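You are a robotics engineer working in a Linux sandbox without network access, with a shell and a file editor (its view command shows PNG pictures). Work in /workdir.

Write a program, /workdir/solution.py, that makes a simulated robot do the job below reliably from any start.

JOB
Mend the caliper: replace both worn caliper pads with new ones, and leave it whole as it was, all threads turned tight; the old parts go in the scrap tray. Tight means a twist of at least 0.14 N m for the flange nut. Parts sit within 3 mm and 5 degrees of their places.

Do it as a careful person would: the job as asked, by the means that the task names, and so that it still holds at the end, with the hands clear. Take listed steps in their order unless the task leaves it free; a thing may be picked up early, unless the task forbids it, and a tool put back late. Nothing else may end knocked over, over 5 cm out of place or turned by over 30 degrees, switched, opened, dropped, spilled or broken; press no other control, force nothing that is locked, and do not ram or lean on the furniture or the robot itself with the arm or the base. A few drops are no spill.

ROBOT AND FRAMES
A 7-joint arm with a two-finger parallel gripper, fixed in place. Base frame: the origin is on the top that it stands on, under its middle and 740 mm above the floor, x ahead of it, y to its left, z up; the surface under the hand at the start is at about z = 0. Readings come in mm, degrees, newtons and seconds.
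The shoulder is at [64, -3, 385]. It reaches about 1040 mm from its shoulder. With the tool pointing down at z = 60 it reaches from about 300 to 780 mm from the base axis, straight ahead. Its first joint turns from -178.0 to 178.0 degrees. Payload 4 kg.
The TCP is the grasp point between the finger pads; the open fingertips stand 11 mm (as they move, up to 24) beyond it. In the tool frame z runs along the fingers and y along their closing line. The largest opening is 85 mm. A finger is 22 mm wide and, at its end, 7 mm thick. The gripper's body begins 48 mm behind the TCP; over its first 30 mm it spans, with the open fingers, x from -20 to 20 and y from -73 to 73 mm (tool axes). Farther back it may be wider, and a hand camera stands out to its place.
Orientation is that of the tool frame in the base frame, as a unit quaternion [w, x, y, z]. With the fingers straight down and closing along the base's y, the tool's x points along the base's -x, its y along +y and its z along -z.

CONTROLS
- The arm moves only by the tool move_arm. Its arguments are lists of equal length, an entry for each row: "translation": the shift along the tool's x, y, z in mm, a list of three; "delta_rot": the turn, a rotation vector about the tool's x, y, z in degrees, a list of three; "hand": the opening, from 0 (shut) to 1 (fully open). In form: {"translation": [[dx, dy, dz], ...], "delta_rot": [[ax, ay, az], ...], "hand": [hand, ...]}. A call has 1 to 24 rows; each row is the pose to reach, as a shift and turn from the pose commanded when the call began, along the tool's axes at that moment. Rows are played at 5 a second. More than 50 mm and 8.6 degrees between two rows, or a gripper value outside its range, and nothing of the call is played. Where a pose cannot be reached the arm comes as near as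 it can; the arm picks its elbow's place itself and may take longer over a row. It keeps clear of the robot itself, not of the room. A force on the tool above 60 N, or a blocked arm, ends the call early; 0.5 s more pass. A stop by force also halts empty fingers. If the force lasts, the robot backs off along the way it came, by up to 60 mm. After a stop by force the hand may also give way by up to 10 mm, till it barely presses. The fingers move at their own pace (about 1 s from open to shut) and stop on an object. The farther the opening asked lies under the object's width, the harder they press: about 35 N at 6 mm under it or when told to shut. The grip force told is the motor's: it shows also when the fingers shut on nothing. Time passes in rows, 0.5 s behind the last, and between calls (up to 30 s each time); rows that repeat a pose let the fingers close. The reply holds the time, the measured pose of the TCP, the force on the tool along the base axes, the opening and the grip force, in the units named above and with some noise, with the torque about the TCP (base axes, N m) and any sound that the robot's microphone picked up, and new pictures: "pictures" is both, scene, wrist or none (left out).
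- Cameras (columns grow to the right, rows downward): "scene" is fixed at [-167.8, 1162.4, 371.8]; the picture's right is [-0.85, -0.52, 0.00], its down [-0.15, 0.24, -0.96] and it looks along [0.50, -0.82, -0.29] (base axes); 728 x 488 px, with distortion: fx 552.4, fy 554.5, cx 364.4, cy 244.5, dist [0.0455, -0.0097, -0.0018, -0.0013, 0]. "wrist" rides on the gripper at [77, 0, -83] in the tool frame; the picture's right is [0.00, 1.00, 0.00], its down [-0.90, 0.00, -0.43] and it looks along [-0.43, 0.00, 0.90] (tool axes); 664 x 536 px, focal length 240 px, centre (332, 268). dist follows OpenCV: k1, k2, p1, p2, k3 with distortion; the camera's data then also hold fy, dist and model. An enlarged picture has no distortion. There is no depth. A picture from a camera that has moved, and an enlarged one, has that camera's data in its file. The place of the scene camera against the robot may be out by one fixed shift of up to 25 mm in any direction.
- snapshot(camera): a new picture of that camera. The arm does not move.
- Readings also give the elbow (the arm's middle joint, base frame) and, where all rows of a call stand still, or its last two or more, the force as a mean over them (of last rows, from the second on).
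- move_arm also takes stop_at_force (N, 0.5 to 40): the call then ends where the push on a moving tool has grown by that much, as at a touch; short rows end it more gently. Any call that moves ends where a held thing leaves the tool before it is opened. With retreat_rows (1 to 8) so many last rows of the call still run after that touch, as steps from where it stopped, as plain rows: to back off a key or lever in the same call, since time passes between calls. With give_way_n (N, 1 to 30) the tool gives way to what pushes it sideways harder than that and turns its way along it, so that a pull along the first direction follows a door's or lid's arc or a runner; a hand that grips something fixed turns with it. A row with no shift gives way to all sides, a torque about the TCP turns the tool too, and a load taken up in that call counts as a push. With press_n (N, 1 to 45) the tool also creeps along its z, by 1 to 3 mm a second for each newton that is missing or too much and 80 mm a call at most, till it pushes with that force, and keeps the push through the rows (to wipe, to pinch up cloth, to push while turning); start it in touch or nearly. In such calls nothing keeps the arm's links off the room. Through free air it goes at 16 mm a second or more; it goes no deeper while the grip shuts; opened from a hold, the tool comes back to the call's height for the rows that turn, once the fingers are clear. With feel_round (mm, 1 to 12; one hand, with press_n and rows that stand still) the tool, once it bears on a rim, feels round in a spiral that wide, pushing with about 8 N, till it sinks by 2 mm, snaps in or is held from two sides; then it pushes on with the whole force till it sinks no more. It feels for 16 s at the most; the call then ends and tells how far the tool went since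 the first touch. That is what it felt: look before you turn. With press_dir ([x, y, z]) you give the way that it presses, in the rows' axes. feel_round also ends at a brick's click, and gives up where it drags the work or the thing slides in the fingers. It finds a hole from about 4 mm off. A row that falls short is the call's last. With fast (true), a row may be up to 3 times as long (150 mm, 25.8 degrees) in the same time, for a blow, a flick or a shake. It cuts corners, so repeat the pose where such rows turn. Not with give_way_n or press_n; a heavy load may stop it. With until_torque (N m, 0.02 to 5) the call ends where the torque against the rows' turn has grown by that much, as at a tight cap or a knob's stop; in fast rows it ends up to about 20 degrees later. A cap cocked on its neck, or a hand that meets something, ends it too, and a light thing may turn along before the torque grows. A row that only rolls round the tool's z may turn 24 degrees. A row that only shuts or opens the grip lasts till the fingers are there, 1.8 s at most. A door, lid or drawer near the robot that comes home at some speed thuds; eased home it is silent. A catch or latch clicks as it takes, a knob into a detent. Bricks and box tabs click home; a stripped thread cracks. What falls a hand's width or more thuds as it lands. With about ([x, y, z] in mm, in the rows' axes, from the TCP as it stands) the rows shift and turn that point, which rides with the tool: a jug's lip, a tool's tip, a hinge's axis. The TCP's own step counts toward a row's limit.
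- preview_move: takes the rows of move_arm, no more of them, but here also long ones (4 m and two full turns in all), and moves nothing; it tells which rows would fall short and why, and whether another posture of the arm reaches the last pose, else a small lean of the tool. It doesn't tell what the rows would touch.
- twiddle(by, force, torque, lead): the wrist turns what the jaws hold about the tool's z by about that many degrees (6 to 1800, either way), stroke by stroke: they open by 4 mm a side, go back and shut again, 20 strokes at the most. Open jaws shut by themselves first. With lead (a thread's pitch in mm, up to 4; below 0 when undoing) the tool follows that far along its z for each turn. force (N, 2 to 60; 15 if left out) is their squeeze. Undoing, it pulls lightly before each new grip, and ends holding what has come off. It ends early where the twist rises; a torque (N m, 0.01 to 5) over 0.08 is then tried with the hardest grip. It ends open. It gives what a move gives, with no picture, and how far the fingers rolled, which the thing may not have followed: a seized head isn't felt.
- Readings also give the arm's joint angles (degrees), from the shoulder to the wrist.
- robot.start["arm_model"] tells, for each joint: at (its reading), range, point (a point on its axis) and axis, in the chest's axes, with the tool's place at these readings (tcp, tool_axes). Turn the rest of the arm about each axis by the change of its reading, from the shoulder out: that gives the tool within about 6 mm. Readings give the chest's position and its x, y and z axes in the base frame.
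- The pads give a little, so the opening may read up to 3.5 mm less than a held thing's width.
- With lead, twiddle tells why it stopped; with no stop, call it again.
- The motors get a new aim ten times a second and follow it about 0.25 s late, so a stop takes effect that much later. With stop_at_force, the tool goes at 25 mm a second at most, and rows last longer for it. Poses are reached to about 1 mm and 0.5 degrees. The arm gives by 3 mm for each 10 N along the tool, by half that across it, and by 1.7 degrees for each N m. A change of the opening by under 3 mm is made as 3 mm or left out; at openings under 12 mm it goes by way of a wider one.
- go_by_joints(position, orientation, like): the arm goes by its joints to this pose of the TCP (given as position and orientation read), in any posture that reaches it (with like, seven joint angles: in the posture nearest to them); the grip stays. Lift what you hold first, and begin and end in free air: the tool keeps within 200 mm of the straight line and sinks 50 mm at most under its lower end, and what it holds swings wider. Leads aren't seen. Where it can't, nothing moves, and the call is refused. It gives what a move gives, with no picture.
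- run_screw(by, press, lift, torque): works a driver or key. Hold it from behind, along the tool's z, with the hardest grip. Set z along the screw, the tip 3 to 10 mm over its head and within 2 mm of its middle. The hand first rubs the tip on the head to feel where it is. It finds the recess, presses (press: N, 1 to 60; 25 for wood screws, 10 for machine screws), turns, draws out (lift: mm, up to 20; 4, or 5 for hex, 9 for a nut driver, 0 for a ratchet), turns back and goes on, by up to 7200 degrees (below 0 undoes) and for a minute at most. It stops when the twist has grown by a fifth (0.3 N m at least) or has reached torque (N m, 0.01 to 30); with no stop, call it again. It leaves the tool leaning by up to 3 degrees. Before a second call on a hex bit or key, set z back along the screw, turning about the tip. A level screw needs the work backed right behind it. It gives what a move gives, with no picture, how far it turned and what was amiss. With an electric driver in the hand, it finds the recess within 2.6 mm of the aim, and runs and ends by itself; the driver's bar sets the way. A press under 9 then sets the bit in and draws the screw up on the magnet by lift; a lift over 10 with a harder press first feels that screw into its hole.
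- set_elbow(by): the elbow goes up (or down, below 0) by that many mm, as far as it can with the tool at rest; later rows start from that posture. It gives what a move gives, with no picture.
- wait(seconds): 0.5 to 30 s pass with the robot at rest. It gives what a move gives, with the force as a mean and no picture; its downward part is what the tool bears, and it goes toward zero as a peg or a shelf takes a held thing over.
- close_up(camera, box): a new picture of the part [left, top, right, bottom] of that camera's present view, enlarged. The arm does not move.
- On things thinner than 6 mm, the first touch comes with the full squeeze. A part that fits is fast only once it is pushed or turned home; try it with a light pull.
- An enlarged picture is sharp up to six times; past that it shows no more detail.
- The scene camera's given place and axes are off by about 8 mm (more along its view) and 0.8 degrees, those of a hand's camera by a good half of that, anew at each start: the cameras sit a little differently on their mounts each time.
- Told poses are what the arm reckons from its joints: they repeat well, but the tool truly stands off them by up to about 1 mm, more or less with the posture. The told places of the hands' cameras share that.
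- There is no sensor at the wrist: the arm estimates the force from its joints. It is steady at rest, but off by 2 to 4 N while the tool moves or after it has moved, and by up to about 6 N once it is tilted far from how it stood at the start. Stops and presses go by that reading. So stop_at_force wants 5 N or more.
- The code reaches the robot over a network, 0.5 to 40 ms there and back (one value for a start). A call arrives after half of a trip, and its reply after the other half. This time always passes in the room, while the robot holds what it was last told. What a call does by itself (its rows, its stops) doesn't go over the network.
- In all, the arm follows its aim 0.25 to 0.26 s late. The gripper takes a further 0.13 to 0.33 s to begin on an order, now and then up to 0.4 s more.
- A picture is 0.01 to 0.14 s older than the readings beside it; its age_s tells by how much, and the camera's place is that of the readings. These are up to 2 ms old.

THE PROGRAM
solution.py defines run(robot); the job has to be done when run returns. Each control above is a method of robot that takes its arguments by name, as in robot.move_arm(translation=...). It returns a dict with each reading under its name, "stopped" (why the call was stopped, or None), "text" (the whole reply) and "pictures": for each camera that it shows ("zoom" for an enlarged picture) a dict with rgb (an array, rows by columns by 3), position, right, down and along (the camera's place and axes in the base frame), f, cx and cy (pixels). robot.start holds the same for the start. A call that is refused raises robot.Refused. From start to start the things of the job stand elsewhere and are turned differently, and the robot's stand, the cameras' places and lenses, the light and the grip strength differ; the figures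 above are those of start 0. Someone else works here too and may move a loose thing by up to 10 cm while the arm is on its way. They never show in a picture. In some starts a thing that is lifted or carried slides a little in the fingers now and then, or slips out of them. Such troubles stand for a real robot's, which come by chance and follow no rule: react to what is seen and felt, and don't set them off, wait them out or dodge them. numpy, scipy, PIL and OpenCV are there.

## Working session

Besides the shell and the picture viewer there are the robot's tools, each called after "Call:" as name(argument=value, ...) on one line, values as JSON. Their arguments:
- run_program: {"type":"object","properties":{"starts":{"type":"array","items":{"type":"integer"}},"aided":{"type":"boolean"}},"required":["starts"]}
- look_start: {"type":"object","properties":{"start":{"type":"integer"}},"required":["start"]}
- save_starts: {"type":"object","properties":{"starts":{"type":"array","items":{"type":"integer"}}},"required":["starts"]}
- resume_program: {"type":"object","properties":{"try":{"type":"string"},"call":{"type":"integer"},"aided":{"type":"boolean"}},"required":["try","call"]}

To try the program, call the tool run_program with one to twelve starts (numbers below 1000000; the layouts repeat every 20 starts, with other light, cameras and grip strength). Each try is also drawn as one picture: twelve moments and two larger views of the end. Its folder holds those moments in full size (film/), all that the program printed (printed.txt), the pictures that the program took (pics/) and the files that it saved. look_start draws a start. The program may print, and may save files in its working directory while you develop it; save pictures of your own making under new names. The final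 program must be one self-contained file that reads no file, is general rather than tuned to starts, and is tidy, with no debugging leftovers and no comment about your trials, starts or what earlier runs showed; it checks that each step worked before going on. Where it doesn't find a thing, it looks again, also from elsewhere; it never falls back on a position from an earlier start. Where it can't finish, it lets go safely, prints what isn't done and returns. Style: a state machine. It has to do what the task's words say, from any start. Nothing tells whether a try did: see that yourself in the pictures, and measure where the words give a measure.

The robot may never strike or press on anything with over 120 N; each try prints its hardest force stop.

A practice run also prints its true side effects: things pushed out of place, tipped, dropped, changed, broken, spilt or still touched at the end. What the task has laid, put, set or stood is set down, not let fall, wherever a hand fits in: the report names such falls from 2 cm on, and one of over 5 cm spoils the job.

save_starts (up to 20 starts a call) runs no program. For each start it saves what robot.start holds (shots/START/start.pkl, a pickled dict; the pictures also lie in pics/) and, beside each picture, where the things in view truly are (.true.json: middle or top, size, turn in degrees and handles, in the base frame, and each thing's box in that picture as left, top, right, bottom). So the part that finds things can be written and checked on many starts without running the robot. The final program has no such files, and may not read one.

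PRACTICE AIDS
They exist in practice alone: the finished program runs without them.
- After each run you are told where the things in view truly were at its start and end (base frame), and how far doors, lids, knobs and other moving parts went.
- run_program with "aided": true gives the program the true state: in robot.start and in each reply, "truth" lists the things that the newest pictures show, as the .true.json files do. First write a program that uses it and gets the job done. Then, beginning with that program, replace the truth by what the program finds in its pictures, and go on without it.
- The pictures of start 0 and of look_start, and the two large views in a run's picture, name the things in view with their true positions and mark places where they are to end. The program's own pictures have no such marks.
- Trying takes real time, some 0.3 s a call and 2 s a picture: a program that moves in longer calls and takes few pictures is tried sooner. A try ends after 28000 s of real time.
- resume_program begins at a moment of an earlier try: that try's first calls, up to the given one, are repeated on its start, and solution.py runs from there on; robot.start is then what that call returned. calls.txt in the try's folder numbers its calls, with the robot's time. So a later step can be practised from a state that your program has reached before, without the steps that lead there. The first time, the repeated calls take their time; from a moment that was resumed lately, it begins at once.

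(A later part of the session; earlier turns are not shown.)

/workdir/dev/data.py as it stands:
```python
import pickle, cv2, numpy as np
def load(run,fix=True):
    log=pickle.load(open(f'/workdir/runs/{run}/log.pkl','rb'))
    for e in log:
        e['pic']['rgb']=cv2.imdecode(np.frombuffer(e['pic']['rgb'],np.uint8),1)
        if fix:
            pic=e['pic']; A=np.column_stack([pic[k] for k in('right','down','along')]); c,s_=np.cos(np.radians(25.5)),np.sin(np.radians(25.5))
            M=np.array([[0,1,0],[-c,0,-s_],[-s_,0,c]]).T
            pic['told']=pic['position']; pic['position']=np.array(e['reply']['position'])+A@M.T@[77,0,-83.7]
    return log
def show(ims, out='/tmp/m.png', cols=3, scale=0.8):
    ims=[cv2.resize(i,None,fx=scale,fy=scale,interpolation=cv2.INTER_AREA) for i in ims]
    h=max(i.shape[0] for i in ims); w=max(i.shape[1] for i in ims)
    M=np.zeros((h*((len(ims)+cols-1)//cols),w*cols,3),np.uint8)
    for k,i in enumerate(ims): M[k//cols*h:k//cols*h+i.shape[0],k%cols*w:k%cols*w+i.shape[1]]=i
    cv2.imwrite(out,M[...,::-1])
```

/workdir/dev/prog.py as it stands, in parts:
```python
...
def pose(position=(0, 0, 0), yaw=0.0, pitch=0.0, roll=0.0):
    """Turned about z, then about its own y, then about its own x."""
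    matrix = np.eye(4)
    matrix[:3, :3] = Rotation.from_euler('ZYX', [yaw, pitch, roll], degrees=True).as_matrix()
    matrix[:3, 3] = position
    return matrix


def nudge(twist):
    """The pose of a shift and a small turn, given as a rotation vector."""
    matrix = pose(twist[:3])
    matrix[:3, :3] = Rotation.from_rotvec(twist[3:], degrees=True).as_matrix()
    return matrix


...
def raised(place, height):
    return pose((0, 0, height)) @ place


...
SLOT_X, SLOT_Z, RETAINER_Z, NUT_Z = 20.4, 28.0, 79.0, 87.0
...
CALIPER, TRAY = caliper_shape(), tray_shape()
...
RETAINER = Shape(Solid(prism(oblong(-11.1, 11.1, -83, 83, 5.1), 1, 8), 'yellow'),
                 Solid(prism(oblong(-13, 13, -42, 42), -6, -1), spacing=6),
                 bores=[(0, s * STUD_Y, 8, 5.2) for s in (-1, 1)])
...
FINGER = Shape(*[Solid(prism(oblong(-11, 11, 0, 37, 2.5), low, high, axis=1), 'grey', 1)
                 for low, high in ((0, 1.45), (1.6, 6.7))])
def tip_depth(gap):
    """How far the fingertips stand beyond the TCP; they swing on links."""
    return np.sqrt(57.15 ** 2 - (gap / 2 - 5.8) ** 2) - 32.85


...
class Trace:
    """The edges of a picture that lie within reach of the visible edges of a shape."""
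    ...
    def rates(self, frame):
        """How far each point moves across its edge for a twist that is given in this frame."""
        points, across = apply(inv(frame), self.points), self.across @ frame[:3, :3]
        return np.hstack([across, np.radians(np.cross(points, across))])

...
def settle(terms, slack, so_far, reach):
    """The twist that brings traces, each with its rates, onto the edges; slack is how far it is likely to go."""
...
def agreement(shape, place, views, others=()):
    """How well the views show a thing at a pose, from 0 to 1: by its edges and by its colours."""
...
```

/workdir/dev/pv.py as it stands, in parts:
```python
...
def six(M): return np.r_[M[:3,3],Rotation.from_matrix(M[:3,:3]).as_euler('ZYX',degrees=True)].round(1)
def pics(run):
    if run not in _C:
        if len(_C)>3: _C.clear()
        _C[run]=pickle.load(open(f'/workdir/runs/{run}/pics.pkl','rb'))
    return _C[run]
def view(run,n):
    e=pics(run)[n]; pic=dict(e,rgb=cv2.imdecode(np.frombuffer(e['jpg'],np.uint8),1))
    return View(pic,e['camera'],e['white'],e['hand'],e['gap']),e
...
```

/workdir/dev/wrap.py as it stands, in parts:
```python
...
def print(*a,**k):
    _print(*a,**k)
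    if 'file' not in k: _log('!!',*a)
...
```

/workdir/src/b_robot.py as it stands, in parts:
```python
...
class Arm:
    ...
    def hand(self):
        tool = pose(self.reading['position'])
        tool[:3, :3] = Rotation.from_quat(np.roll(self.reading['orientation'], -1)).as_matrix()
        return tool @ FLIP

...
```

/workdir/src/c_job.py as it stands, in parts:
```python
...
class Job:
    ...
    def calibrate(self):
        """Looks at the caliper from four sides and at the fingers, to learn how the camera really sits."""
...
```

```bash
cd /workdir && sed -n 331,700p src/c_job.py; cat dev/wrap.py; cat build.sh lg.sh sm.sh
```

```text
        self.arm.go(raised(self.arm.hand, HOVER - 20))

    def move(self, seats, frame):
        """Brings the part that is being worked on to one of some seats, which are given in a frame."""
        part, seats = self.part, [seat._replace(place=frame @ seat.place) for seat in seats]
        seats = [seat for seat in seats if seat.depth or self.room(apply(seat.place, part.shape.skin), part) > -0.5]
        if not self.grip:
            self.take(part, seats)
        self.put(part, seats)

    # Turning nuts

    def close_in_on_nut(self, wrist):
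        """Puts the open fingers round the nut on its stud, with the wrist near an angle."""
        nut = self.part

        def hand():
            hands = [nut.place @ grip.place for grip in NUTS.grips]
            return min(hands, key=lambda option: abs(wrist_angle(option) - wrist))

        self.travel(raised(hand(), 40), NUTS.grips[0].opening)
        self.measure_nut()
        if self.arm.lower(hand()) > 2.5:
            raise Trouble('the fingers met something above the flange nut')

    def measure_nut(self):
        nut = self.part
        if not self.sight(nut) or not self.fitted(nut, STUDS):
            raise Trouble('the flange nut is not on its stud')

    def turn_nut(self, way, strokes):
        """Gives the nut some strokes, and tells how far it is seen to have gone."""
        nut = self.part
        before = self.thread_left(nut)
        for _ in range(strokes):
            self.arm.stroke(way, NUTS.grips[0].opening)
        self.arm.go(raised(self.arm.hand, 40))
        nut.place = raised(nut.place, np.clip(before - way * strokes * STROKE / 360 * THREAD_PITCH,
                                              0, THREAD_TRAVEL) - before)
        self.measure_nut()
        return way * (before - self.thread_left(nut))

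    def turn_till_prised(self, step, dwell=0.0):
        """Screws the nut down in steps, and tells whether it came to resist so much that it prised the jaws apart."""
        self.close_in_on_nut(120)
        self.arm.set_fingers(0)
        if not self.arm.holds(NUT_FLATS):
            raise Trouble('the fingers missed the flange nut')
        gaps = [self.arm.gap]
        while len(gaps) <= min(240 / step, 20) and gaps[-1] < min(gaps) + PRISED:
            self.arm.screw(step, dwell * (self.arm.reading['gripper_force'] < 30))
            gaps.append(self.arm.gap)
        self.arm.set_fingers(NUTS.grips[0].opening)
        self.turn_nut(1, 0)
        return gaps[-1] >= min(gaps) + PRISED

    # The states

    def find_caliper(self):
        """Looks round, well clear of the wall and of the robot's post, till several views agree on the caliper."""
        for swing in (np.clip(bearing(self.arm.hand), 35, 65), 10, 80, -30):
            spot = apply(pose(yaw=swing), (450, 0, 0))
            sightings = [self.sight_caliper(lookout(spot, 390, wrist, 0)) for wrist in (135, 45, -45, -135)]
            support = [sum(score for score, other in sightings if apart(place, other) < 35) for _, place in sightings]
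            if max(support) > 0.42:
                score, self.caliper = self.sight_caliper(lookout(sightings[np.argmax(support)][1][:3, 3], 300, -135))
                if score > 0.15:
                    return State.CALIBRATE
        raise Trouble('the caliper is nowhere to be seen')

    def sight_caliper(self, hand):
        """The caliper's likeliest pose as seen from a pose of the hand, after how well it fits."""
        self.arm.travel(hand)
        guess = likeliest_caliper(self.eye.whole())
        view = self.eye.look(apply(guess, CALIPER.corners), 40)
        return best_fit(CALIPER, [guess], [view], LEVEL, 16, [(RETAINER, raised(guess, RETAINER_Z))])

    def calibrate(self):
        """Looks at the caliper from four sides and at the fingers, to learn how the camera really sits."""
        views, finger_views = [], []
        for wrist, height, opening in ((-135, 230, 85), (-45, 200, 50), (45, 230, 30), (135, 200, 30)):
            self.arm.travel(lookout(self.caliper[:3, 3], height, wrist), opening=opening)
            views.append(self.eye.look(apply(self.caliper, CALIPER.corners)))
            finger_views.append(self.eye.look(apply(self.arm.hand, prism(oblong(-11, 11, -opening / 2, opening / 2),
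                                                                         -25, 15)), 18))
        correction, self.caliper = calibrate(views, finger_views, self.caliper)
        retainer = [(RETAINER, raised(self.caliper, RETAINER_Z))]
        if min(agreement(CALIPER, self.caliper, [view], retainer) for view in views) < 0.2:
            raise Trouble('the views of the caliper do not agree')
        self.eye.mount, self.calibrated = self.eye.mount @ correction, True
        self.eye.balance(views[1], CALIPER, self.caliper, retainer)
        return State.SURVEY

    def survey(self):
        """Finds the tray and the new pads; the other parts are where the caliper holds them."""
        for part in (self.tray, *self.new):
            self.locate(part)
        if apply(inv(self.caliper), self.tray.middle)[1] < 0:
            self.caliper = self.caliper @ pose(yaw=180)
        for part, seat in zip((self.retainer, *self.nuts, *self.worn), (BRIDGE, *STUDS, *SLOTS)):
            part.place, part.slack = self.caliper @ seat.place, seat.slack
        for nut in self.nuts:
            nut.place = raised(nut.place, -THREAD_TRAVEL)
        return State.CHOOSE

    def open_steps(self):
        """The steps that are still to do, in their order, each with its part."""
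        worn = [pad for pad in self.worn if not self.scrapped(pad)]
        new = [pad for pad in self.new if not self.fitted(pad, SLOTS)]
        steps = []
        if new:
            for nut in filter(self.on_caliper, self.nuts):
                threaded = self.fitted(nut, STUDS) and nut.thread is not Thread.FREE
                steps.append((State.UNDO_NUT if threaded else State.PARK_NUT, nut))
            steps += [(State.PARK_RETAINER, self.retainer)] * bool(self.on_caliper(self.retainer))
        steps += [(State.SCRAP_PAD, pad) for pad in worn] + [(State.FIT_PAD, pad) for pad in new]
        if new or not self.seated(self.retainer, BRIDGE):
            steps.append((State.FIT_RETAINER, self.retainer))
        for nut in self.nuts:
            if new or not self.fitted(nut, STUDS):
                steps.append((State.START_NUT, nut))
            elif nut.thread is Thread.SNUG:
                steps.append((State.TIGHTEN_NUT, nut))
            elif nut.thread is not Thread.TIGHT:
                steps.append((State.RUN_DOWN_NUT if self.thread_left(nut) > 2.5 else State.SEAT_NUT, nut))
        return steps

    def choose(self):
        steps = [step for step in self.open_steps() if not self.grip or step[1] is self.part]
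        state, self.part = steps[0] if steps else (State.INSPECT, None)
        return state

    def undo_nut(self):
        self.close_in_on_nut(-120)
        way_left = THREAD_TRAVEL - self.thread_left(self.part)
        self.turn_nut(-1, max(int(way_left / THREAD_PITCH * 360 / STROKE), 0) + 3)
        if self.thread_left(self.part) < THREAD_TRAVEL - 1.5:
            raise Trouble('the flange nut has not come up its thread')
        self.part.thread = Thread.FREE
        return State.CHOOSE

    def park_nut(self):
        self.part.thread = Thread.CAUGHT
        self.move(NUT_PARKS, self.caliper)
        return State.CHOOSE

    def park_retainer(self):
        self.move(RETAINER_PARKS, self.caliper)
        return State.CHOOSE

    def scrap_pad(self):
        """Lays a worn pad in the tray, nearly flat, with the hand leaning toward the caliper."""
        self.travel(lookout(self.tray.middle, 240, 20, 130))
        self.locate(self.tray)
        toward = np.degrees(np.arctan2(*(self.caliper[:3, 3] - self.tray.middle)[1::-1]))
        frame = pose(self.tray.place[:3, 3], toward + wrap(yaw_of(self.tray.place) - toward, 90))
        self.move(TRAY_SEATS, frame)
        if not self.scrapped(self.part):
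            raise Trouble('the worn pad is not in the tray')
        return State.CHOOSE

    def fit_pad(self):
        self.move(self.free(SLOTS, self.new), self.caliper)
        if not self.fitted(self.part, SLOTS):
            raise Trouble('the new pad is not seated')
        return State.CHOOSE

    def fit_retainer(self):
        self.move([BRIDGE], self.caliper)
        if not self.seated(self.retainer, BRIDGE):
            raise Trouble('the retainer is not seated')
        return State.CHOOSE

    def start_nut(self):
        self.move(self.free(STUDS, self.nuts), self.caliper)
        if not self.fitted(self.part, STUDS):
            raise Trouble('the flange nut is not on its stud')
        return State.CHOOSE

    def run_down_nut(self):
        """Screws the nut down to just above the retainer, with an early look at whether the thread has caught."""
        self.close_in_on_nut(120)
        left = self.thread_left(self.part)
        strokes = 3 if left > THREAD_TRAVEL - 1.5 else max(int((left - 0.6) / THREAD_PITCH * 360 / STROKE), 1)
        if self.turn_nut(1, strokes) < 0.3 * strokes:
            raise Trouble('the flange nut does not go down its thread')
        return State.CHOOSE

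    def seat_nut(self):
        if self.turn_till_prised(20):
            if self.thread_left(self.part) > 3.5:
                raise Trouble('the flange nut binds above the retainer')
            self.part.thread = Thread.SNUG
        return State.CHOOSE

    def tighten_nut(self):
        """Prising the jaws apart takes 0.2 N m or more, and a weak grip is given time to draw the nut up further."""
        self.part.thread = Thread.TIGHT if self.turn_till_prised(3, dwell=10) else Thread.CAUGHT
        return State.CHOOSE

    def inspect(self):
        """Looks everything over once more and leaves the hand clear."""
        self.travel(lookout(self.tray.middle, 240, 20, 130), FULL_OPENING)
        for part in (self.tray, *self.worn):
            self.locate(part)
        self.travel(lookout(self.caliper[:3, 3], 220, 20, 10))
        for part in (self.retainer, *self.new, *self.nuts):
            self.locate(part)
        if self.open_steps():
            raise Trouble('not everything is as it should be')
        self.travel(raised(self.arm.hand, 100))
        return State.DONE

    def recover(self):
        """Gets the hand clear and finds out what has become of the part."""
        if self.grip and not self.arm.holds(self.grip.width):
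            self.grip = None
        if not self.grip:
            self.arm.set_fingers(min(max(self.arm.gap + 12, 20), FULL_OPENING))
        self.arm.go(raised(self.arm.hand, HOVER), step=10)
        if not self.calibrated:
            return State.FIND_CALIPER
        if self.retainer.place is None:
            return State.SURVEY
        if self.part and not self.grip:
            self.locate(self.part)
        return State.CHOOSE

    def give_up(self):
        """Sets down what is held, gets the hand clear and tells what isn't done."""
        try:
            if self.grip and self.arm.holds(self.grip.width):
                self.travel(pose(apply(self.caliper, (115, -200, 190))) @ pose(-self.arm.hand[:3, 3]) @ self.arm.hand)
                self.arm.lower(raised(self.arm.hand, self.board - self.part.corners[:, 2].min()), beyond=10)
            self.arm.set_fingers(min(self.arm.gap + 15, FULL_OPENING))
            self.grip = None
            self.arm.go(raised(self.arm.hand, 120), step=15)
        except Trouble as trouble:
            print(f'The hand may not be clear: {trouble}')
        steps = self.open_steps() if self.retainer.place is not None else None
        print('Not done:', 'the whole job' if steps is None else
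              ', '.join(state.name.lower().replace('_', ' ') for state, _ in steps) or 'the last inspection')
        return State.DONE


def run(robot):
    Job(robot).run()


# ---- dev logging
import pickle, traceback, time
_LOG=open('log.txt','w'); _PICS=[]
np.set_printoptions(legacy='1.25',suppress=True,linewidth=200,precision=1)
def _six(M): return np.r_[M[:3,3],Rotation.from_matrix(M[:3,:3]).as_euler('ZYX',degrees=True)].round(1)
_J=[None]
def _log(*a): print(f"{_J[0].arm.reading['clock']:.0f}",*a,file=_LOG,flush=True)
def _rel(M): return _six(inv(_J[0].caliper)@M) if _J[0].caliper is not None else _six(M)
def _wrap(cls,name,after=None,before=None):
    f=getattr(cls,name)
    def g(self,*a,**k):
        if before: before(self,*a,**k)
        r=f(self,*a,**k)
        if after: after(self,r,*a,**k)
        return r
    setattr(cls,name,g)
for _s in State:
    if _s not in (State.DONE,State.CHOOSE): _wrap(Job,_s.name.lower(),before=lambda self,_n=_s.name:_log('==',_n))
_bf=best_fit
_T=[[]]
_TN={id(CALIPER):'brake caliper',id(NUT):'flange nut',id(RETAINER):'pad retainer',id(NEW_PAD):'new caliper pad',id(WORN_PAD):'worn caliper pad',id(TRAY):'scrap tray'}
def _truth(shape,p):
    m=apply(p,shape.middle); t=[t for t in _T[0] if t['name']==_TN[id(shape)]]
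    if not t: return ''
    t=min(t,key=lambda t:norm(t['centre']-m)); d=m-t['centre']
    return f"err {d.round(1)} tilt {t['tilt']}"+(' <<<<' if norm(d)>2.5 else '')
class _Proxy:
    def __init__(s,r): s.r=r
    def __getattr__(s,n):
        f=getattr(s.r,n)
        if n not in('close_up','snapshot'): return f
        def g(**k):
            z=f(**k); _T[0]=z.get('truth',[]); return z
        return g
_N={id(CALIPER):'caliper',id(NUT):'nut',id(RETAINER):'ret',id(NEW_PAD):'new',id(WORN_PAD):'worn',id(TRAY):'tray'}
def best_fit(shape,guesses,views,slack,reach,others=(),pivot=None):
    s,p=_bf(shape,guesses,views,slack,reach,others,pivot)
    _log('  fit',_N[id(shape)],'pic',views[0].n,f'{s:.2f}',*(('in hand',_six(inv(views[0].hand)@p)) if pivot is not None else (_rel(p),)),_truth(shape,p))
    _PICS[views[0].n].setdefault('fits',[]).append((_N[id(shape)],p,s,[(_N[id(a)],b) for a,b in others],guesses,slack))
    return s,p
def _view(self,v,picture):
    v.n=len(_PICS); _PICS.append(dict(jpg=cv2.imencode('.png',picture['rgb'])[1].tobytes(),f=picture['f'],cx=picture['cx'],cy=picture['cy'],camera=v.camera,hand=v.hand,gap=v.gap,white=self.white,caliper=_J[0].caliper,truth=_T[0]))
_wrap(Eye,'view',_view)
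_wrap(Arm,'lower',lambda self,r,*a,**k:_log('  lower short',round(r,1),'lateral',(self.hand[:2,3]-a[0][:2,3]).round(1),'hand',_rel(self.hand),'F',self.reading['wrist_force']))
_wrap(Arm,'set_fingers',lambda self,r,o:_log('  fingers',o,self.gap,self.reading['gripper_force']))
_G=[]
_wrap(Arm,'screw',lambda self,r,*o:_G.append(self.gap))
_wrap(Job,'turn_till_prised',lambda self,r,*o,**k:(_log('  gaps',*_G),_G.clear()))
_wrap(Arm,'_play',lambda self,r,*a,**k:[_log('  SOUND',l) for l in self.reading['text'].split('\n') if 'sound' in l or 'heard' in l])
_wrap(Arm,'reaches',lambda self,r,t:r or _log('  unreachable',_rel(t)))
_wrap(Job,'caliper_from_here',lambda self,r:_log('  caliper',_rel(r)))
_wrap(Job,'calibrate',lambda self,r:_log('  mount',_six(self.eye.mount),'caliper',_six(self.caliper),'white',self.eye.white.round(2).tolist()))
_print=print
def print(*a,**k):
    _print(*a,**k)
    if 'file' not in k: _log('!!',*a)
def run(robot):
    job=Job(_Proxy(robot)); _J[0]=job
    try:
        #HOOK
        job.run()
    except Exception: _print(traceback.format_exc()[-200:]); _log(traceback.format_exc())
    _print('clock',job.arm.reading['clock'])
    pickle.dump(_PICS,open('pics.pkl','wb'))
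#!/bin/bash
# build.sh [final]
cd /workdir; cat src/a_vision.py src/b_robot.py src/c_job.py > dev/prog.py
if [ "$1" = final ]; then cp dev/prog.py solution.py; else cat dev/prog.py dev/wrap.py $1 > solution.py; fi
python3 -m py_compile solution.py && awk 'length>120{print "long line " NR}' dev/prog.py; wc -l dev/prog.py
#!/bin/bash
sed -E 's/ +/ /g; s/\[ /[/g; s/ \]/]/g; s/\. / /g; s/\.\]/]/g; s/-0([] ])/0\1/g' /workdir/runs/$1/log.txt | cut -c1-170
#!/bin/bash
# sm.sh runprefix : troubles, big errors, final nut turns
for d in /workdir/runs/$1_*; do r=$(basename $d); echo "$r F=$(grep -m1 'fingers 0' $d/log.txt | awk '{print $NF}') nuts $(grep 'fit nut' $d/log.txt | tail -2 | sed -E 's/.*pic [0-9]+ [0-9.]+ \[//; s/\].*//' | awk '{printf "z%.1f past%.0f ", $3, (720-$4)%60}') minscore $(grep -E 'fit (nut|ret|new|worn|tray)' $d/log.txt | grep -v '<<<<' | awk '{print $6,$3}' | sort -n | head -1)"; /workdir/lg.sh $r | grep -E '!!|SOUND|Traceback' | cut -c1-130 | head -8; /workdir/lg.sh $r | grep '<<<<' | grep -v 'fit caliper' | awk '$6>0.3' | cut -c1-110 | head -4; done
```

```bash
cd /workdir && ls runs/023_start44 runs/023_start44/film | head -40; ./lg.sh 023_start44 | awk '$1>=290 && $1<=460' | head -70; cat dev/pv.py
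```

```text
runs/023_start44:
calls.txt
film
film.png
log.txt
pics
pics.pkl
printed.txt
solution.py

runs/023_start44/film:
00_0s.png
01_39s.png
02_70s.png
03_120s.png
04_176s.png
05_244s.png
06_351s.png
07_440s.png
08_611s.png
09_846s.png
10_948s.png
11_1080s.png
292 lower short -0.2 lateral [0.3 -0.2] hand [0.4 70.1 121.6 -120.5 0.3 0] F [1.5, -0.3, 0.5]
293 fingers 0 16.8 22.7
298 fit nut pic 33 0.57 in hand [0.8 0 -26.7 -120 0.8 1.4] err [0 -0.5 -0.3] tilt 0
302 lower short -0.2 lateral [-0.3 1.3] hand [111.7 -148.7 26.4 -120.4 1.5 -0.1] F [1.8, -1.5, 1.1]
304 fingers 30.0 30.4 0.1
306 fit nut pic 34 0.76 [112.1 -148.8 0 179.3 0 0] err [0.2 0 -0.7] tilt 0
306 == PARK_RETAINER
310 fit ret pic 35 0.76 [0 0.3 78.5 0 0 -0.2] err [0 0.1 -0.6] tilt 0
315 lower short -0.3 lateral [-0.1 0.6] hand [-0.1 30 103.7 -89.9 -0.1 -0.2] F [1.3, -1.1, 1.4]
316 fingers 0 22.1 22.7
322 !! PARK_RETAINER: stopped in row 8: the held thing left the tool; the commanded pose is now the measured one
322 == RECOVER
324 fingers 20 19.9 0.1
326 fit ret pic 36 0.02 [0.2 0.2 74.3 0.2 -0.2 -0.2] err [-120.8 -22 68.1] tilt 0 <<<<
329 fit ret pic 37 0.00 [-9.2 0.4 79.5 -0.1 0 -0.2] err [-130.2 -21.8 73.4] tilt 0 <<<<
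329 fit ret pic 39 0.15 [208.7 -114.4 13 119.1 90 118.5] err [88.7 -136.6 5.9] tilt 0 <<<<
334 fit ret pic 40 0.01 [-6.8 0.5 77.7 -0.5 0 -0.2] err [-127.8 -21.7 71.5] tilt 0 <<<<
340 fit ret pic 42 0.00 [-7.8 0.3 80 0 0 -0.2] err [-128.8 -21.9 73.9] tilt 0 <<<<
347 fit ret pic 44 0.01 [-6.2 0.5 78 -0.1 0 -0.2] err [-127.2 -21.7 71.9] tilt 0 <<<<
347 fit ret pic 46 0.23 [516.2 -225.3 13 120.4 90 153.6] err [396.2 -247.8 5.9] tilt 0 <<<<
351 fit ret pic 47 0.00 [0 0.3 78.5 0 0 -0.2] err [-121 -21.9 72.4] tilt 0 <<<<
354 fit ret pic 49 0.00 [-9 -0.1 79.3 1.3 0 -0.2] err [-130 -22.3 73.2] tilt 0 <<<<
358 fit ret pic 51 0.00 [-8.8 0.8 80.1 0 0 -0.2] err [-129.8 -21.4 73.9] tilt 0 <<<<
358 !! RECOVER: the pad retainer is nowhere to be seen
358 == RECOVER
359 fingers 85.0 85.3 0.0
361 fit ret pic 53 0.01 [-9.1 0.2 79.7 0 0 -0.2] err [-130.1 -22 73.5] tilt 0 <<<<
364 fit ret pic 54 0.00 [-5.6 0.4 78.4 -0.3 0 -0.2] err [-126.6 -21.8 72.3] tilt 0 <<<<
364 fit ret pic 56 0.30 [208.5 -143.5 13 119.5 90 119] err [88.6 -165.6 5.9] tilt 0 <<<<
369 fit ret pic 57 0.01 [-6.5 2.5 77 -0.4 0 -0.1] err [-127.5 -19.7 70.9] tilt 0 <<<<
375 fit ret pic 59 0.01 [-8 0.2 80 0 0 -0.2] err [-128.9 -22 73.9] tilt 0 <<<<
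382 fit ret pic 61 0.01 [-6.2 0.6 78 -0.1 0 -0.2] err [-127.2 -21.6 71.8] tilt 0 <<<<
382 fit ret pic 63 0.23 [516.8 -224.4 13 120.4 90 153.7] err [396.8 -246.9 5.9] tilt 0 <<<<
386 fit ret pic 64 0.00 [0 0.3 78.5 0 0 -0.2] err [-121 -21.9 72.4] tilt 0 <<<<
386 fit ret pic 66 0.17 [279.8 -166.1 8 -179.4 0 180] err [158.9 -188.3 -0.1] tilt 0 <<<<
390 fit ret pic 67 0.00 [1 0.2 78.7 0 0 -0.2] err [-120 -22 72.5] tilt 0 <<<<
394 fit ret pic 69 0.01 [-8.7 0.6 80.1 0 0 -0.2] err [-129.7 -21.6 73.9] tilt 0 <<<<
394 !! RECOVER: the pad retainer is nowhere to be seen
394 == RECOVER
395 fingers 85.0 85.3 0.0
397 fit ret pic 71 0.00 [0 0.3 78.6 0 0 -0.2] err [-121 -21.9 72.4] tilt 0 <<<<
400 fit ret pic 72 0.00 [-5.3 0.4 78.4 -0.4 0 -0.2] err [-126.3 -21.8 72.3] tilt 0 <<<<
400 fit ret pic 74 0.30 [209.1 -143.8 13 119.6 90 119] err [89.2 -165.9 5.9] tilt 0 <<<<
404 fit ret pic 75 0.00 [-6.6 0.2 77.9 -0.5 0 -0.2] err [-127.5 -22 71.7] tilt 0 <<<<
411 fit ret pic 77 0.00 [-8.2 0.3 80.1 0 0 -0.2] err [-129.1 -21.9 73.9] tilt 0 <<<<
418 fit ret pic 79 0.01 [-6.5 0.6 78.1 -0.1 0 -0.2] err [-127.5 -21.6 71.9] tilt 0 <<<<
418 fit ret pic 81 0.23 [516.9 -225.2 13 120.5 90 153.8] err [396.9 -247.8 5.9] tilt 0 <<<<
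422 fit ret pic 82 0.00 [0 0.3 78.5 0 0 -0.2] err [-121 -21.9 72.4] tilt 0 <<<<
425 fit ret pic 84 0.00 [1.4 0.4 78.5 0 0 -0.2] err [-119.6 -21.8 72.4] tilt 0 <<<<
429 fit ret pic 86 0.01 [-8.7 0.7 79.9 0 0 -0.2] err [-129.7 -21.5 73.8] tilt 0 <<<<
429 !! RECOVER: the pad retainer is nowhere to be seen
429 == RECOVER
430 fingers 85.0 85.3 0.0
432 fit ret pic 88 0.01 [-9 0.1 79.6 0 0 -0.2] err [-130 -22.1 73.5] tilt 0 <<<<
435 fit ret pic 89 0.00 [-9.2 0.5 79.5 -0.1 0 -0.2] err [-130.2 -21.8 73.3] tilt 0 <<<<
435 fit ret pic 91 0.30 [208.7 -143.5 13 119.7 90 119.2] err [88.7 -165.6 5.9] tilt 0 <<<<
440 fit ret pic 92 0.01 [-6.5 1.8 77.3 -0.4 0 -0.2] err [-127.5 -20.4 71.2] tilt 0 <<<<
446 fit ret pic 94 0.01 [-8.2 0.2 80.1 0 0 -0.2] err [-129.2 -22 73.9] tilt 0 <<<<
453 fit ret pic 96 0.01 [-6.3 0.5 78 -0.1 0 -0.2] err [-127.3 -21.7 71.9] tilt 0 <<<<
453 fit ret pic 98 0.19 [527.4 -229.4 6 146.7 0 0] err [406.5 -251.4 -0.1] tilt 0 <<<<
457 fit ret pic 99 0.00 [0 0.4 78.6 0 0 -0.2] err [-120.9 -21.8 72.4] tilt 0 <<<<
"""pv.py run:pic ... -> /tmp/m.png with the logged fits"""
import sys,pickle,importlib
from prog import *
from data import show
np.set_printoptions(legacy='1.25',suppress=True,linewidth=200,precision=2)
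SH={'caliper':CALIPER,'nut':NUT,'ret':RETAINER,'new':NEW_PAD,'worn':WORN_PAD,'tray':TRAY}
_C={}
def six(M): return np.r_[M[:3,3],Rotation.from_matrix(M[:3,:3]).as_euler('ZYX',degrees=True)].round(1)
def pics(run):
    if run not in _C:
        if len(_C)>3: _C.clear()
        _C[run]=pickle.load(open(f'/workdir/runs/{run}/pics.pkl','rb'))
    return _C[run]
def view(run,n):
    e=pics(run)[n]; pic=dict(e,rgb=cv2.imdecode(np.frombuffer(e['jpg'],np.uint8),1))
    return View(pic,e['camera'],e['white'],e['hand'],e['gap']),e
def draw(view,items,others=(),gamma=.8):
    im=np.uint8(255*(np.clip(view.image,0,255)/255)**gamma).copy()
    for sh,pl in items:
        t=Trace(view,sh,pl,1,others)
        if len(t.points):
            for q,o in zip(view.project(t.points),t.outline): cv2.circle(im,tuple(np.int32(q*16)),16,(255,0,0) if o else (0,255,255),-1,cv2.LINE_AA,4)
    return im
if __name__=='__main__':
    ims=[]
    for a in sys.argv[1:]:
        run,ns=a.split(':')
        for n in ns.split(','):
            v,e=view(run,int(n)); f=e.get('fits',[])
            im=draw(v,[(SH[x[0]],x[1]) for x in f],[(SH[a],b) for a,b in f[0][3]] if f else ())
            cv2.putText(im,f'{run} {n}',(5,20),0,.7,(255,255,255),2); ims.append(im)
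    show(ims,cols=min(4,len(ims)),scale=.62 if len(ims)>2 else .9)
```

```bash
cd /workdir && awk '{print}' runs/023_start44/calls.txt | awk 'NR>=125 && NR<=165' | cut -c1-220
```

```text
125 325.7 s move_arm
126 325.7 s close_up
127 326.7 s move_arm
128 328.8 s move_arm
129 328.8 s close_up
130 328.9 s snapshot
131 328.9 s close_up
132 333.5 s move_arm
133 333.5 s close_up
134 333.6 s snapshot
135 338.9 s move_arm
136 340.1 s move_arm
137 340.1 s close_up
138 340.1 s snapshot
139 345.5 s move_arm
140 346.6 s move_arm
141 346.6 s close_up
142 346.6 s snapshot
143 346.7 s close_up
144 351.0 s move_arm
145 351.0 s close_up
146 351.1 s snapshot
147 354.2 s move_arm
148 354.2 s close_up
149 354.3 s snapshot
150 357.9 s move_arm
151 357.9 s close_up
152 357.9 s snapshot
153 358.9 s move_arm
154 360.8 s move_arm
155 360.8 s close_up
156 364.4 s move_arm
157 364.4 s close_up
158 364.4 s snapshot
159 364.5 s close_up
160 368.8 s move_arm
161 368.8 s close_up
162 368.9 s snapshot
163 374.2 s move_arm
164 375.3 s move_arm
165 375.3 s close_up
```

```bash
cd /workdir && sed -n 112,126p runs/023_start44/calls.txt | cut -c1-400; cat runs/023_start44/printed.txt | head -20; cd dev && python3 pv.py 023_start44:36,38,41,43,48,50,52,55
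```

```text
112 306.1 s close_up
113 307.5 s move_arm
114 309.6 s move_arm
115 309.6 s close_up
116 310.6 s move_arm
117 312.5 s move_arm
118 313.6 s move_arm
119 314.7 s move_arm
120 316.0 s move_arm
121 319.3 s move_arm
122 320.2 s move_arm
123 322.3 s move_arm
124 323.8 s move_arm
125 325.7 s move_arm
126 325.7 s close_up
PARK_RETAINER: stopped in row 8: the held thing left the tool; the commanded pose is now the measured one
RECOVER: the pad retainer is nowhere to be seen
RECOVER: the pad retainer is nowhere to be seen
RECOVER: the pad retainer is nowhere to be seen
RECOVER: the pad retainer is nowhere to be seen
RECOVER: the pad retainer is nowhere to be seen
RECOVER: the pad retainer is nowhere to be seen
clock 1080.3
```

View /tmp/m.png

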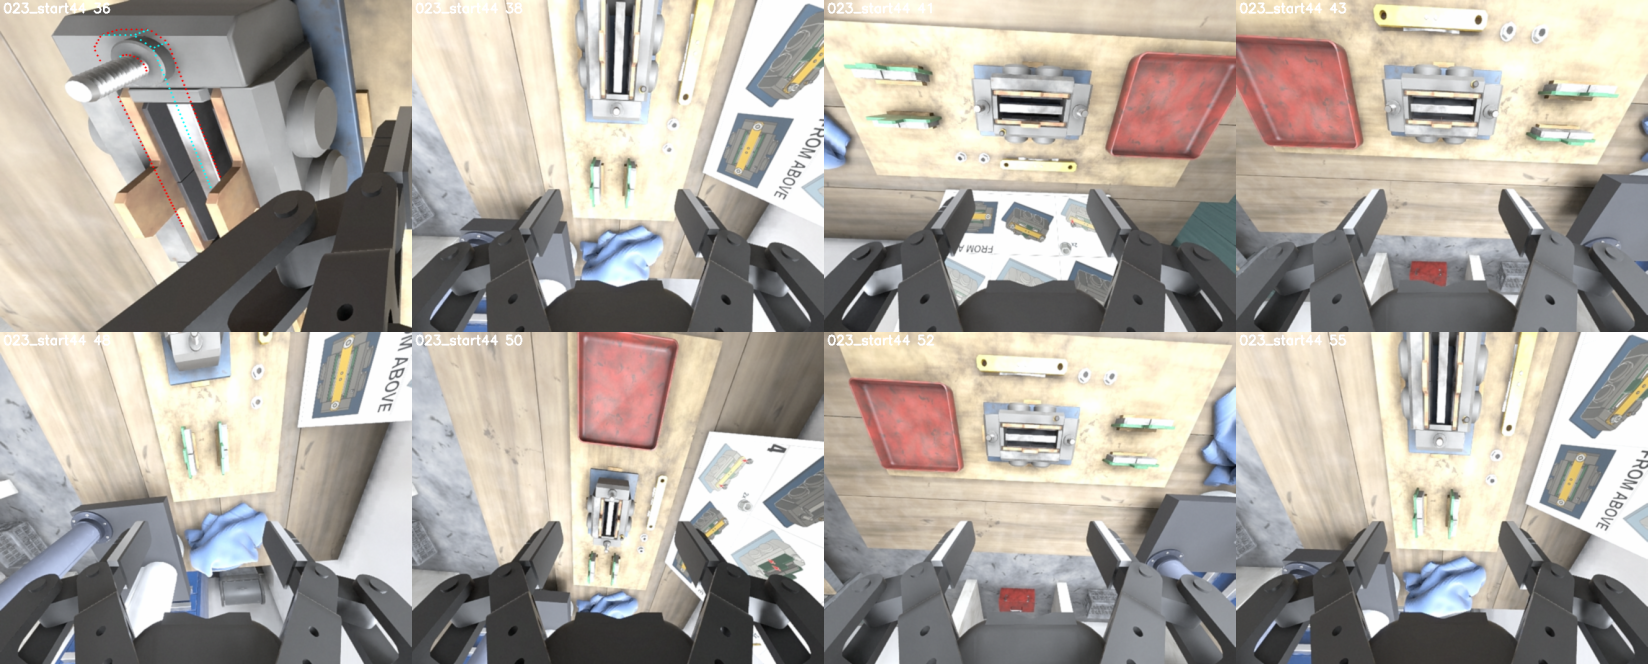

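```bash
cd /workdir && ls runs | tr '\n' ' '; echo; grep -h 'mount' runs/0{17,18,19,2}*/log.txt | cut -c1-150; cat dev/c1.py; ./lg.sh 023_start46 | head -30
```

```text
002_start0 003_start0 004_start0 005_start0 005_start4 006_start0 007_start0 008_start1 008_start2 008_start3 008_start4 008_start5 008_start6 008_start7 008_start8 009_start1 009_start2 009_start3 009_start4 009_start5 009_start6 009_start7 009_start8 010_start3 010_start8 011_start2 011_start8 012_start0 013_start2 013_start3 013_start8 014_start10 014_start11 014_start12 014_start13 014_start14 014_start15 014_start16 014_start17 014_start2 014_start4 014_start8 014_start9 017_start11 017_start13 017_start15 017_start17 017_start2 017_start21 017_start32 017_start35 017_start4 017_start44 017_start47 017_start9 018_start17 018_start32 019_start17 020_start17 021_start13 021_start15 022_start17 023_start21 023_start28 023_start44 023_start45 023_start46 023_start47 023_start49 023_start53 023_start57 023_start58 
36   mount [ 1.   3.2  7.8 -0.4 -0.6  0.1] caliper [274.5 480.5  11.9   0.    0.   -0. ] white [1.07, 1.0, 0.93]
36   mount [-2.3  0.9 -1.6  0.2 -0.1 -0.2] caliper [224.6 431.1  11.5   0.2  -0.    0. ] white [1.06, 0.99, 0.95]
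36   mount [ 1.7  0.9 -4.7  0.4  0.3  0. ] caliper [274.6 480.2  11.8  -0.2  -0.    0. ] white [1.06, 0.99, 0.96]
37   mount [-2.4  2.   1.2 -0.4 -0.4  0.6] caliper [224.4 428.9  11.2   0.2   0.    0. ] white [1.08, 0.99, 0.93]
35   mount [-1.8 -0.8  1.6 -0.  -0.1 -0.2] caliper [274.5 429.6  11.1  -0.1   0.   -0. ] white [1.09, 1.0, 0.91]
36   mount [-0.7  1.4  3.5  0.4  0.1 -0.3] caliper [275.4 429.6  11.6   0.2  -0.   -0. ] white [1.08, 1.01, 0.91]
48   mount [-4.9 -0.1 -6.5 -0.2 -0.6  0.8] caliper [224.1 530.2  12.5   0.    0.    0. ] white [1.15, 0.96, 0.89]
37   mount [ 1.   2.1  8.3 -0.3  0.3 -0.2] caliper [275.  479.6  11.9  -0.1   0.   -0. ] white [1.02, 1.0, 0.98]
36   mount [ 4.1  0.4 -5.1  0.2  0.1  0.2] caliper [224.7 530.1  11.8   0.1   0.    0. ] white [1.08, 1.01, 0.91]
66   mount [-0.7  2.9  7.4  0.  -0.3 -0.3] caliper [225.2 529.7  11.7  -0.   -0.   -0. ] white [1.03, 1.0, 0.97]
40   mount [ 0.7 -2.6 10.2 -0.4 -0.3  0. ] caliper [274.6 480.4  11.9   0.1   0.   -0. ] white [1.01, 1.01, 0.97]
36   mount [-0.8 -3.1 -2.9 -0.3  0.2  0.3] caliper [275.4 479.5  11.3  -0.1  -0.    0. ] white [1.04, 1.0, 0.96]
32   mount [-2.3  2.   1.2 -0.3 -0.4  0.6] caliper [224.5 428.9  11.5   0.1   0.    0. ] white [1.07, 0.99, 0.94]
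34   mount [-5.  -0.  -6.5 -0.2 -0.6  0.8] caliper [224.1 530.6  12.2   0.1   0.   -0. ] white [1.15, 0.96, 0.89]
34   mount [-2.1  0.9 -1.5  0.2 -0.1 -0.2] caliper [224.6 431.1  11.4   0.1  -0.    0. ] white [1.06, 0.99, 0.95]
34   mount [ 1.7  0.8 -4.6  0.3  0.3  0. ] caliper [274.7 480.2  11.7  -0.1  -0.    0. ] white [1.06, 0.99, 0.96]
33   mount [-0.6  1.3  3.5  0.4  0.1 -0.3] caliper [275.2 429.6  11.6   0.2  -0.   -0. ] white [1.07, 1.01, 0.91]
34   mount [-0.3 -1.4  6.1 -0.5 -0.3 -0.4] caliper [274.3 529.1  11.5  -0.1   0.   -0. ] white [1.06, 0.99, 0.95]
34   mount [-0.7  2.8  7.3 -0.  -0.3 -0.3] caliper [225.  529.8  11.9   0.   -0.   -0. ] white [1.02, 1.0, 0.97]
33   mount [-3.3  2.6  4.8  0.  -0.  -0.1] caliper [274.9 430.1  11.6   0.   -0.   -0. ] white [1.19, 0.97, 0.84]
32   mount [ -4.1   3.7 -12.4  -0.5  -0.4  -0.1] caliper [225.5 478.3  11.8  -0.4   0.   -0. ] white [1.09, 1.0, 0.91]
35   mount [ 0.7 -2.6 10.2 -0.3 -0.3 -0. ] caliper [274.7 480.2  11.8   0.    0.   -0. ] white [1.01, 1.01, 0.98]
34   mount [ 3.3  2.6 -7.2  0.3 -0.  -0. ] caliper [275.2 479.2  11.3   0.1  -0.    0. ] white [1.07, 0.99, 0.94]
32   mount [ 5.3 -2.2  5.3 -0.4 -0.1 -0.4] caliper [225.1 430.4  12.1  -0.   -0.   -0. ] white [1.1, 1.0, 0.9]
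33   mount [ -3.1  -5.1 -11.   -0.2  -0.2   0.2] caliper [224.6 430.3  11.7   0.   -0.    0. ] white [1.13, 1.0, 0.87]
33   mount [-3.3 -1.   3.8 -0.2  0.1  0.3] caliper [274.9 480.1  11.8   0.    0.    0. ] white [1.02, 0.99, 0.98]
import glob,os
from pv import *
TN={'caliper':'brake caliper','nut':'flange nut','ret':'pad retainer','new':'new caliper pad','worn':'worn caliper pad','tray':'scrap tray'}
def err(e,name,p):
    m=apply(p,SH[name].middle); t=[t for t in e['truth'] if t['name']==TN[name]]
    if not t: return None
    t=min(t,key=lambda t:norm(t['centre']-m)); return m-t['centre']
if __name__=='__main__':
    D={}
    for r in sorted(glob.glob('../runs/014_*')):
        run=os.path.basename(r)
        for n,e in enumerate(pics(run)):
            for name,p,s,others,g,sl in e.get('fits',[]):
                d=err(e,name,p)
                if d is None or norm(d)>2.2 or n<8: continue
                v,_=view(run,n); pts,cols=v.faces(SH[name],p,[(SH[a],b) for a,b in others])
                if not len(pts): continue
                rgb=v.sample(v.project(pts))
                for c in set(cols):
                    x=rgb[cols==c]; x=x[np.random.permutation(len(x))[:120]]; D.setdefault(c,[]).append(x)
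    pickle.dump({c:np.vstack(x) for c,x in D.items()},open('/tmp/cols.pkl','wb'))
0 == FIND_CALIPER
2 fit caliper pic 1 0.20 [220.2 479.2 12 -0.6 0 0] err [-4.8 -0.8 -0.1] tilt 0 <<<<
7 fit caliper pic 3 0.22 [228.7 478.2 12 -0.6 0 0] err [3.7 -1.8 -0.1] tilt 0 <<<<
12 fit caliper pic 5 0.28 [227.5 471.4 12 -0.6 0 0] err [2.5 -8.6 -0.1] tilt 0 <<<<
16 fit caliper pic 7 0.25 [216.3 472.6 12 -0.5 0 0] err [-8.7 -7.4 -0.1] tilt 0 <<<<
19 fit caliper pic 9 0.22 [215.6 477.7 12 -0.4 0 0] err [-9.4 -2.3 -0.1] tilt 0 <<<<
19 == CALIBRATE
32 mount [-4.1 3.7 -12.4 -0.5 -0.4 -0.1] caliper [225.5 478.3 11.8 -0.4 0 0] white [1.09, 1.0, 0.91]
32 == SURVEY
35 fit tray pic 19 0.44 [-1.4 246.3 0 180 0 0] err [0.9 -5.5 -0.3] tilt 0 <<<<
37 fit new pic 21 0.62 [-46.2 -232.1 0 -0.1 0 0] err [-3 -3.5 -0.2] tilt 0 <<<<
37 fit new pic 22 0.60 [28.9 -232.2 0 0 0 0] err [-2.9 -4.2 -0.2] tilt 0 <<<<
39 fit new pic 24 0.60 [29.2 -232 0 0 0 0] err [-2.6 -4 -0.2] tilt 0 <<<<
39 == UNDO_NUT
48 fit nut pic 25 0.63 [0 -69.9 90 57.9 0 0] err [0 -1.6 3.2] tilt 0 <<<<
52 lower short -0.1 lateral [-0.1 -0.7] hand [0 -70.6 116.7 118 0.1 0.1] F [1.4, 1.4, 0.8]
121 fit nut pic 26 0.63 [-0.2 -70 100 56.8 0 0] err [-0.2 -1.7 5.1] tilt 0 <<<<
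121 !! UNDO_NUT: the flange nut is not on its stud
121 == RECOVER
122 fingers 42.3 42.3 0.1
124 fit nut pic 27 0.60 [-0.4 -70.1 100.4 55.8 0 0] err [-0.5 -1.8 5.6] tilt 0 <<<<
124 == PARK_NUT
129 fit nut pic 28 0.35 [-0.5 -70 94.3 45.6 0 0] err [-0.6 -1.7 -0.5] tilt 0
134 lower short -0.8 lateral [-0.7 0.7] hand [-1.2 -69.3 120.3 -134.5 0 0.3] F [1.1, 0.0, 0.3]
136 fingers 0 18.3 26.1
138 !! PARK_NUT: the flange nut is stuck
138 == RECOVER
140 fingers 28.8 29.1 0.0
142 fit nut pic 29 0.31 [-0.7 -69.9 93.8 37.5 0 0] err [-0.7 -1.6 -1] tilt 0
142 == UNDO_NUT
```

```bash
cd /workdir/dev && cat > k1.py <<'E'
import glob,os,time,sys
from pv import *
def load(run):
    P=pics(run); 
    # first picture index of the calibration
    log=open(f'../runs/{run}/log.txt').read().split('== CALIBRATE')[0]
    n0=int(log.strip().split('\n')[-2].split('pic')[1].split()[0])+1
    vs=[view(run,n0+2*i)[0] for i in range(4)]; fs=[view(run,n0+2*i+1)[0] for i in range(4)]
    t=[t for t in P[n0]['truth'] if t['name']=='brake caliper'][0]
    return vs,fs,P[n0]['caliper'],t
RUNS=[os.path.basename(r) for r in sorted(glob.glob('../runs/0[12][0-9]_*')) if os.path.basename(r)[:3]>='017' and os.path.exists(r+'/pics.pkl') and 'mount' in open(r+'/log.txt').read() and '== CALIBRATE' in open(r+'/log.txt').read()]
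def score(vs,fs,cal):
    ret=[(RETAINER,raised(cal,RETAINER_Z))]
    a=[agreement(CALIPER,cal,[v],ret) for v in vs]
    b=[np.mean([agreement(FINGER,v.hand@pose(yaw=t)@pose((0,v.gap/2,-tip_depth(v.gap))),[v]) for t in (0,180)]) for v in fs]
    return np.round(a,2),np.round(b,2)
if __name__=='__main__':
    for run in sys.argv[1:] or RUNS:
        vs,fs,cal,t=load(run); t0=time.time()
        M=np.eye(4)
        for k in range(2):
            m,cal=calibrate(vs,fs,cal); M=M@m
            print(run,k,six(M),(six(cal)[:4]-[*t['centre'][:2],12,0]).round(1),*score(vs,fs,cal),f'{time.time()-t0:.1f}s')
E
python3 k1.py 023_start46 023_start57 023_start47 021_start13 023_start45
```

```text
023_start46 0 [ -4.1   3.7 -12.4  -0.5  -0.4  -0.1] [ 0.5 -1.7 -0.2 -0.4] [0.25 0.41 0.37 0.38] [0.59 0.6  0.55 0.61] 0.9s
023_start46 1 [ -4.1   3.7 -12.4  -0.5  -0.5  -0.1] [ 0.4 -1.7 -0.2 -0.4] [0.26 0.41 0.37 0.37] [0.59 0.6  0.55 0.61] 1.7s
023_start57 0 [ -3.1  -5.1 -11.   -0.2  -0.2   0.2] [-0.4  0.3 -0.3  0. ] [0.49 0.36 0.34 0.38] [0.6  0.53 0.63 0.67] 0.9s
023_start57 1 [ -3.1  -5.1 -11.   -0.2  -0.2   0.2] [-0.4  0.3 -0.3  0. ] [0.49 0.36 0.34 0.38] [0.6  0.53 0.63 0.67] 1.7s
023_start47 0 [ 0.7 -2.6 10.2 -0.3 -0.3 -0. ] [-0.3  0.2 -0.2  0. ] [0.49 0.4  0.52 0.39] [0.6  0.61 0.62 0.6 ] 0.9s
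023_start47 1 [ 0.7 -2.6 10.2 -0.3 -0.3 -0. ] [-0.3  0.2 -0.2  0. ] [0.49 0.4  0.52 0.39] [0.6  0.61 0.62 0.6 ] 1.8s
021_start13 0 [-2.1  0.9 -1.5  0.2 -0.1 -0.2] [-0.4  1.1 -0.6  0.1] [0.48 0.37 0.46 0.38] [0.62 0.56 0.59 0.63] 0.8s
021_start13 1 [-2.1  0.8 -1.5  0.3 -0.1 -0.2] [-0.4  1.1 -0.6  0.1] [0.48 0.37 0.46 0.38] [0.62 0.56 0.6  0.63] 1.7s
023_start45 0 [-3.3  2.6  4.8  0.  -0.  -0.1] [-0.1  0.1 -0.4  0. ] [0.47 0.36 0.48 0.35] [0.55 0.46 0.48 0.61] 0.8s
023_start45 1 [-3.3  2.6  4.8  0.  -0.  -0.1] [-0.1  0.1 -0.4  0. ] [0.47 0.36 0.48 0.35] [0.55 0.46 0.48 0.61] 1.6s
```

```bash
cd /workdir/dev && cat > k2.py <<'E'
from k1 import *
for run in sys.argv[1:]:
    vs,fs,cal,t=load(run)
    true=pose((*t['centre'][:2],12)); 
    m,cal=calibrate(vs,fs,cal)
    print(run,six(m))
    for v in vs:
        # camera correction that puts the true caliper on the picture
        c0=v.camera.copy(); tot=np.zeros(6)
        things=[(CALIPER,true),(RETAINER,raised(true,RETAINER_Z))]
        for reach in (4,4,2,2,1,1,1):
            terms=[]
            for th,o in (things,things[::-1]):
                tr=Trace(v,*th,reach,[o]); terms.append((tr,-tr.rates(v.camera)))
            tw=settle(terms,(10,10,10,2,2,2),tot,reach); tot+=tw; v.camera=v.camera@nudge(tw)
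        d=inv(c0)@v.camera
        print('  cam frame',d[:3,3].round(1),Rotation.from_matrix(d[:3,:3]).as_rotvec(degrees=True).round(2),' base',(v.camera-c0)[:3,3].round(1),Rotation.from_matrix((v.camera@inv(c0))[:3,:3]).as_rotvec(degrees=True).round(2),round(agreement(CALIPER,true,[v],things[1:]),2), 'hand',six(v.hand))
E
python3 k2.py 023_start46 023_start57 023_start47 021_start13 023_start45
```

```text
023_start46 [ -4.1   3.7 -12.4  -0.5  -0.4  -0.1]
  cam frame [-1.4 -0.6  0.2] [-0.32  0.04 -0.32]  base [ 1.5  0.2 -0.4] [0.33 0.06 0.31] 0.5 hand [192.3 522.  229.4 117.   -0.    0.1]
  cam frame [-0.7 -0.2 -0.3] [ 0.   -0.07 -0.51]  base [-0.1  0.7  0.2] [0.25 0.13 0.43] 0.4 hand [ 172.   455.2  200.8 -152.9   -0.2    0.2]
  cam frame [-0.8 -0.1 -0.7] [ 0.25  0.35 -0.33]  base [-0.9 -0.   0.6] [ 0.3  -0.04  0.45] 0.37 hand [237.8 433.1 229.7 -63.2  -0.3   0.4]
  cam frame [ 0.2 -0.4 -0.5] [-0.27  0.52 -0.3 ]  base [-0.6 -0.1  0.2] [ 0.43 -0.08  0.5 ] 0.39 hand [260.1 500.2 199.9  26.9   0.1   0.5]
023_start57 [ -3.1  -5.1 -11.   -0.2  -0.2   0.2]
  cam frame [-0.2  0.4 -0.4] [ 0.14 -0.02 -0.01]  base [0.1 0.3 0.5] [-0.12 -0.08  0.  ] 0.49 hand [195.9 484.5 230.  114.9   0.2  -0.1]
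  cam frame [ 0.   0.  -0.3] [0.03 0.12 0.03]  base [0.1 0.  0.3] [-0.1  -0.08  0.02] 0.36 hand [ 172.8  419.1  200.7 -154.7    0.1   -0.2]
  cam frame [-0.  -0.1 -0.1] [-0.12  0.05  0.05]  base [-0.1  0.1  0. ] [-0.08 -0.11 -0.02] 0.35 hand [239.7 394.5 228.8 -64.9   0.2  -0.2]
  cam frame [ 0.1 -0.3 -0.4] [-0.19 -0.15 -0.03]  base [-0.4 -0.1  0.2] [-0.06 -0.24 -0.03] 0.38 hand [262.  460.9 199.8  25.5   0.   -0.1]
023_start47 [ 0.7 -2.6 10.2 -0.3 -0.3 -0. ]
  cam frame [-0.5  0.5 -0.3] [0.17 0.01 0.02]  base [0.3 0.5 0.5] [-0.16 -0.04 -0.02] 0.5 hand [257.5 522.9 229.8 110.6  -0.   -0.3]
  cam frame [ 0.  -0.3 -0.4] [-0.09  0.05  0.04]  base [0.4 0.1 0.2] [-0.09  0.07 -0.01] 0.41 hand [ 228.8  457.7  200.4 -159.2    0.3   -0. ]
  cam frame [0.5 0.4 0. ] [-0.02 -0.05  0.02]  base [ 0.6 -0.1  0.1] [-0.03  0.03 -0.04] 0.52 hand [292.8 429.5 229.5 -69.2   0.1  -0.2]
  cam frame [ 0.3 -0.2 -0.3] [-0.09 -0.16 -0.  ]  base [-0.4  0.2  0.2] [-0.1  -0.14 -0.06] 0.39 hand [321.5 493.1 200.3  20.8   0.1  -0. ]
021_start13 [-2.1  0.9 -1.5  0.2 -0.1 -0.2]
  cam frame [ 0.3  0.4 -1.1] [ 0.23 -0.08  0.16]  base [-0.2 -0.2  1.2] [-0.21 -0.09 -0.18] 0.49 hand [203.8 474.5 229.8 114.   -0.1  -0.1]
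  cam frame [ 0.9  0.4 -0.5] [0.08 0.03 0.13]  base [ 0.2 -0.9  0.6] [-0.05 -0.11 -0.1 ] 0.37 hand [ 177.7  409.6  200.9 -155.7    0.2    0.2]
  cam frame [0.3 1.  0. ] [-0.05 -0.16  0.09]  base [ 0.6 -0.7  0.4] [-0.09  0.08 -0.15] 0.47 hand [243.7 383.3 229.2 -65.8   0.2  -0.2]
  cam frame [-0.   0.3 -0.4] [ 0.01 -0.3  -0.04]  base [0.1 0.  0.5] [-0.26 -0.11 -0.09] 0.38 hand [269.2 449.4 199.9  24.1  -0.    0.1]
023_start45 [-3.3  2.6  4.8  0.  -0.  -0.1]
  cam frame [ 0.4  0.4 -0.3] [ 0.08 -0.09 -0.03]  base [-0.4  0.1  0.5] [-0.05 -0.12 -0.01] 0.47 hand [257.9 471.4 229.8 108.4  -0.1  -0. ]
  cam frame [-0.3  0.3 -0.4] [0.03 0.06 0.02]  base [-0.2  0.2  0.5] [-0.05 -0.05  0.01] 0.36 hand [ 225.1  408.9  200.1 -161.9   -0.2   -0.2]
  cam frame [-0.  -0.3 -0.3] [-0.1   0.03  0.03]  base [-0.2  0.4  0.1] [-0.09 -0.07 -0.01] 0.48 hand [288.7 375.9 229.3 -71.8   0.1   0. ]
  cam frame [ 0.3 -0.5 -0.5] [-0.18 -0.11 -0.09]  base [-0.7  0.1  0.2] [-0.08 -0.21  0.03] 0.35 hand [320.4 439.3 200.3  18.5  -0.    0.2]
```

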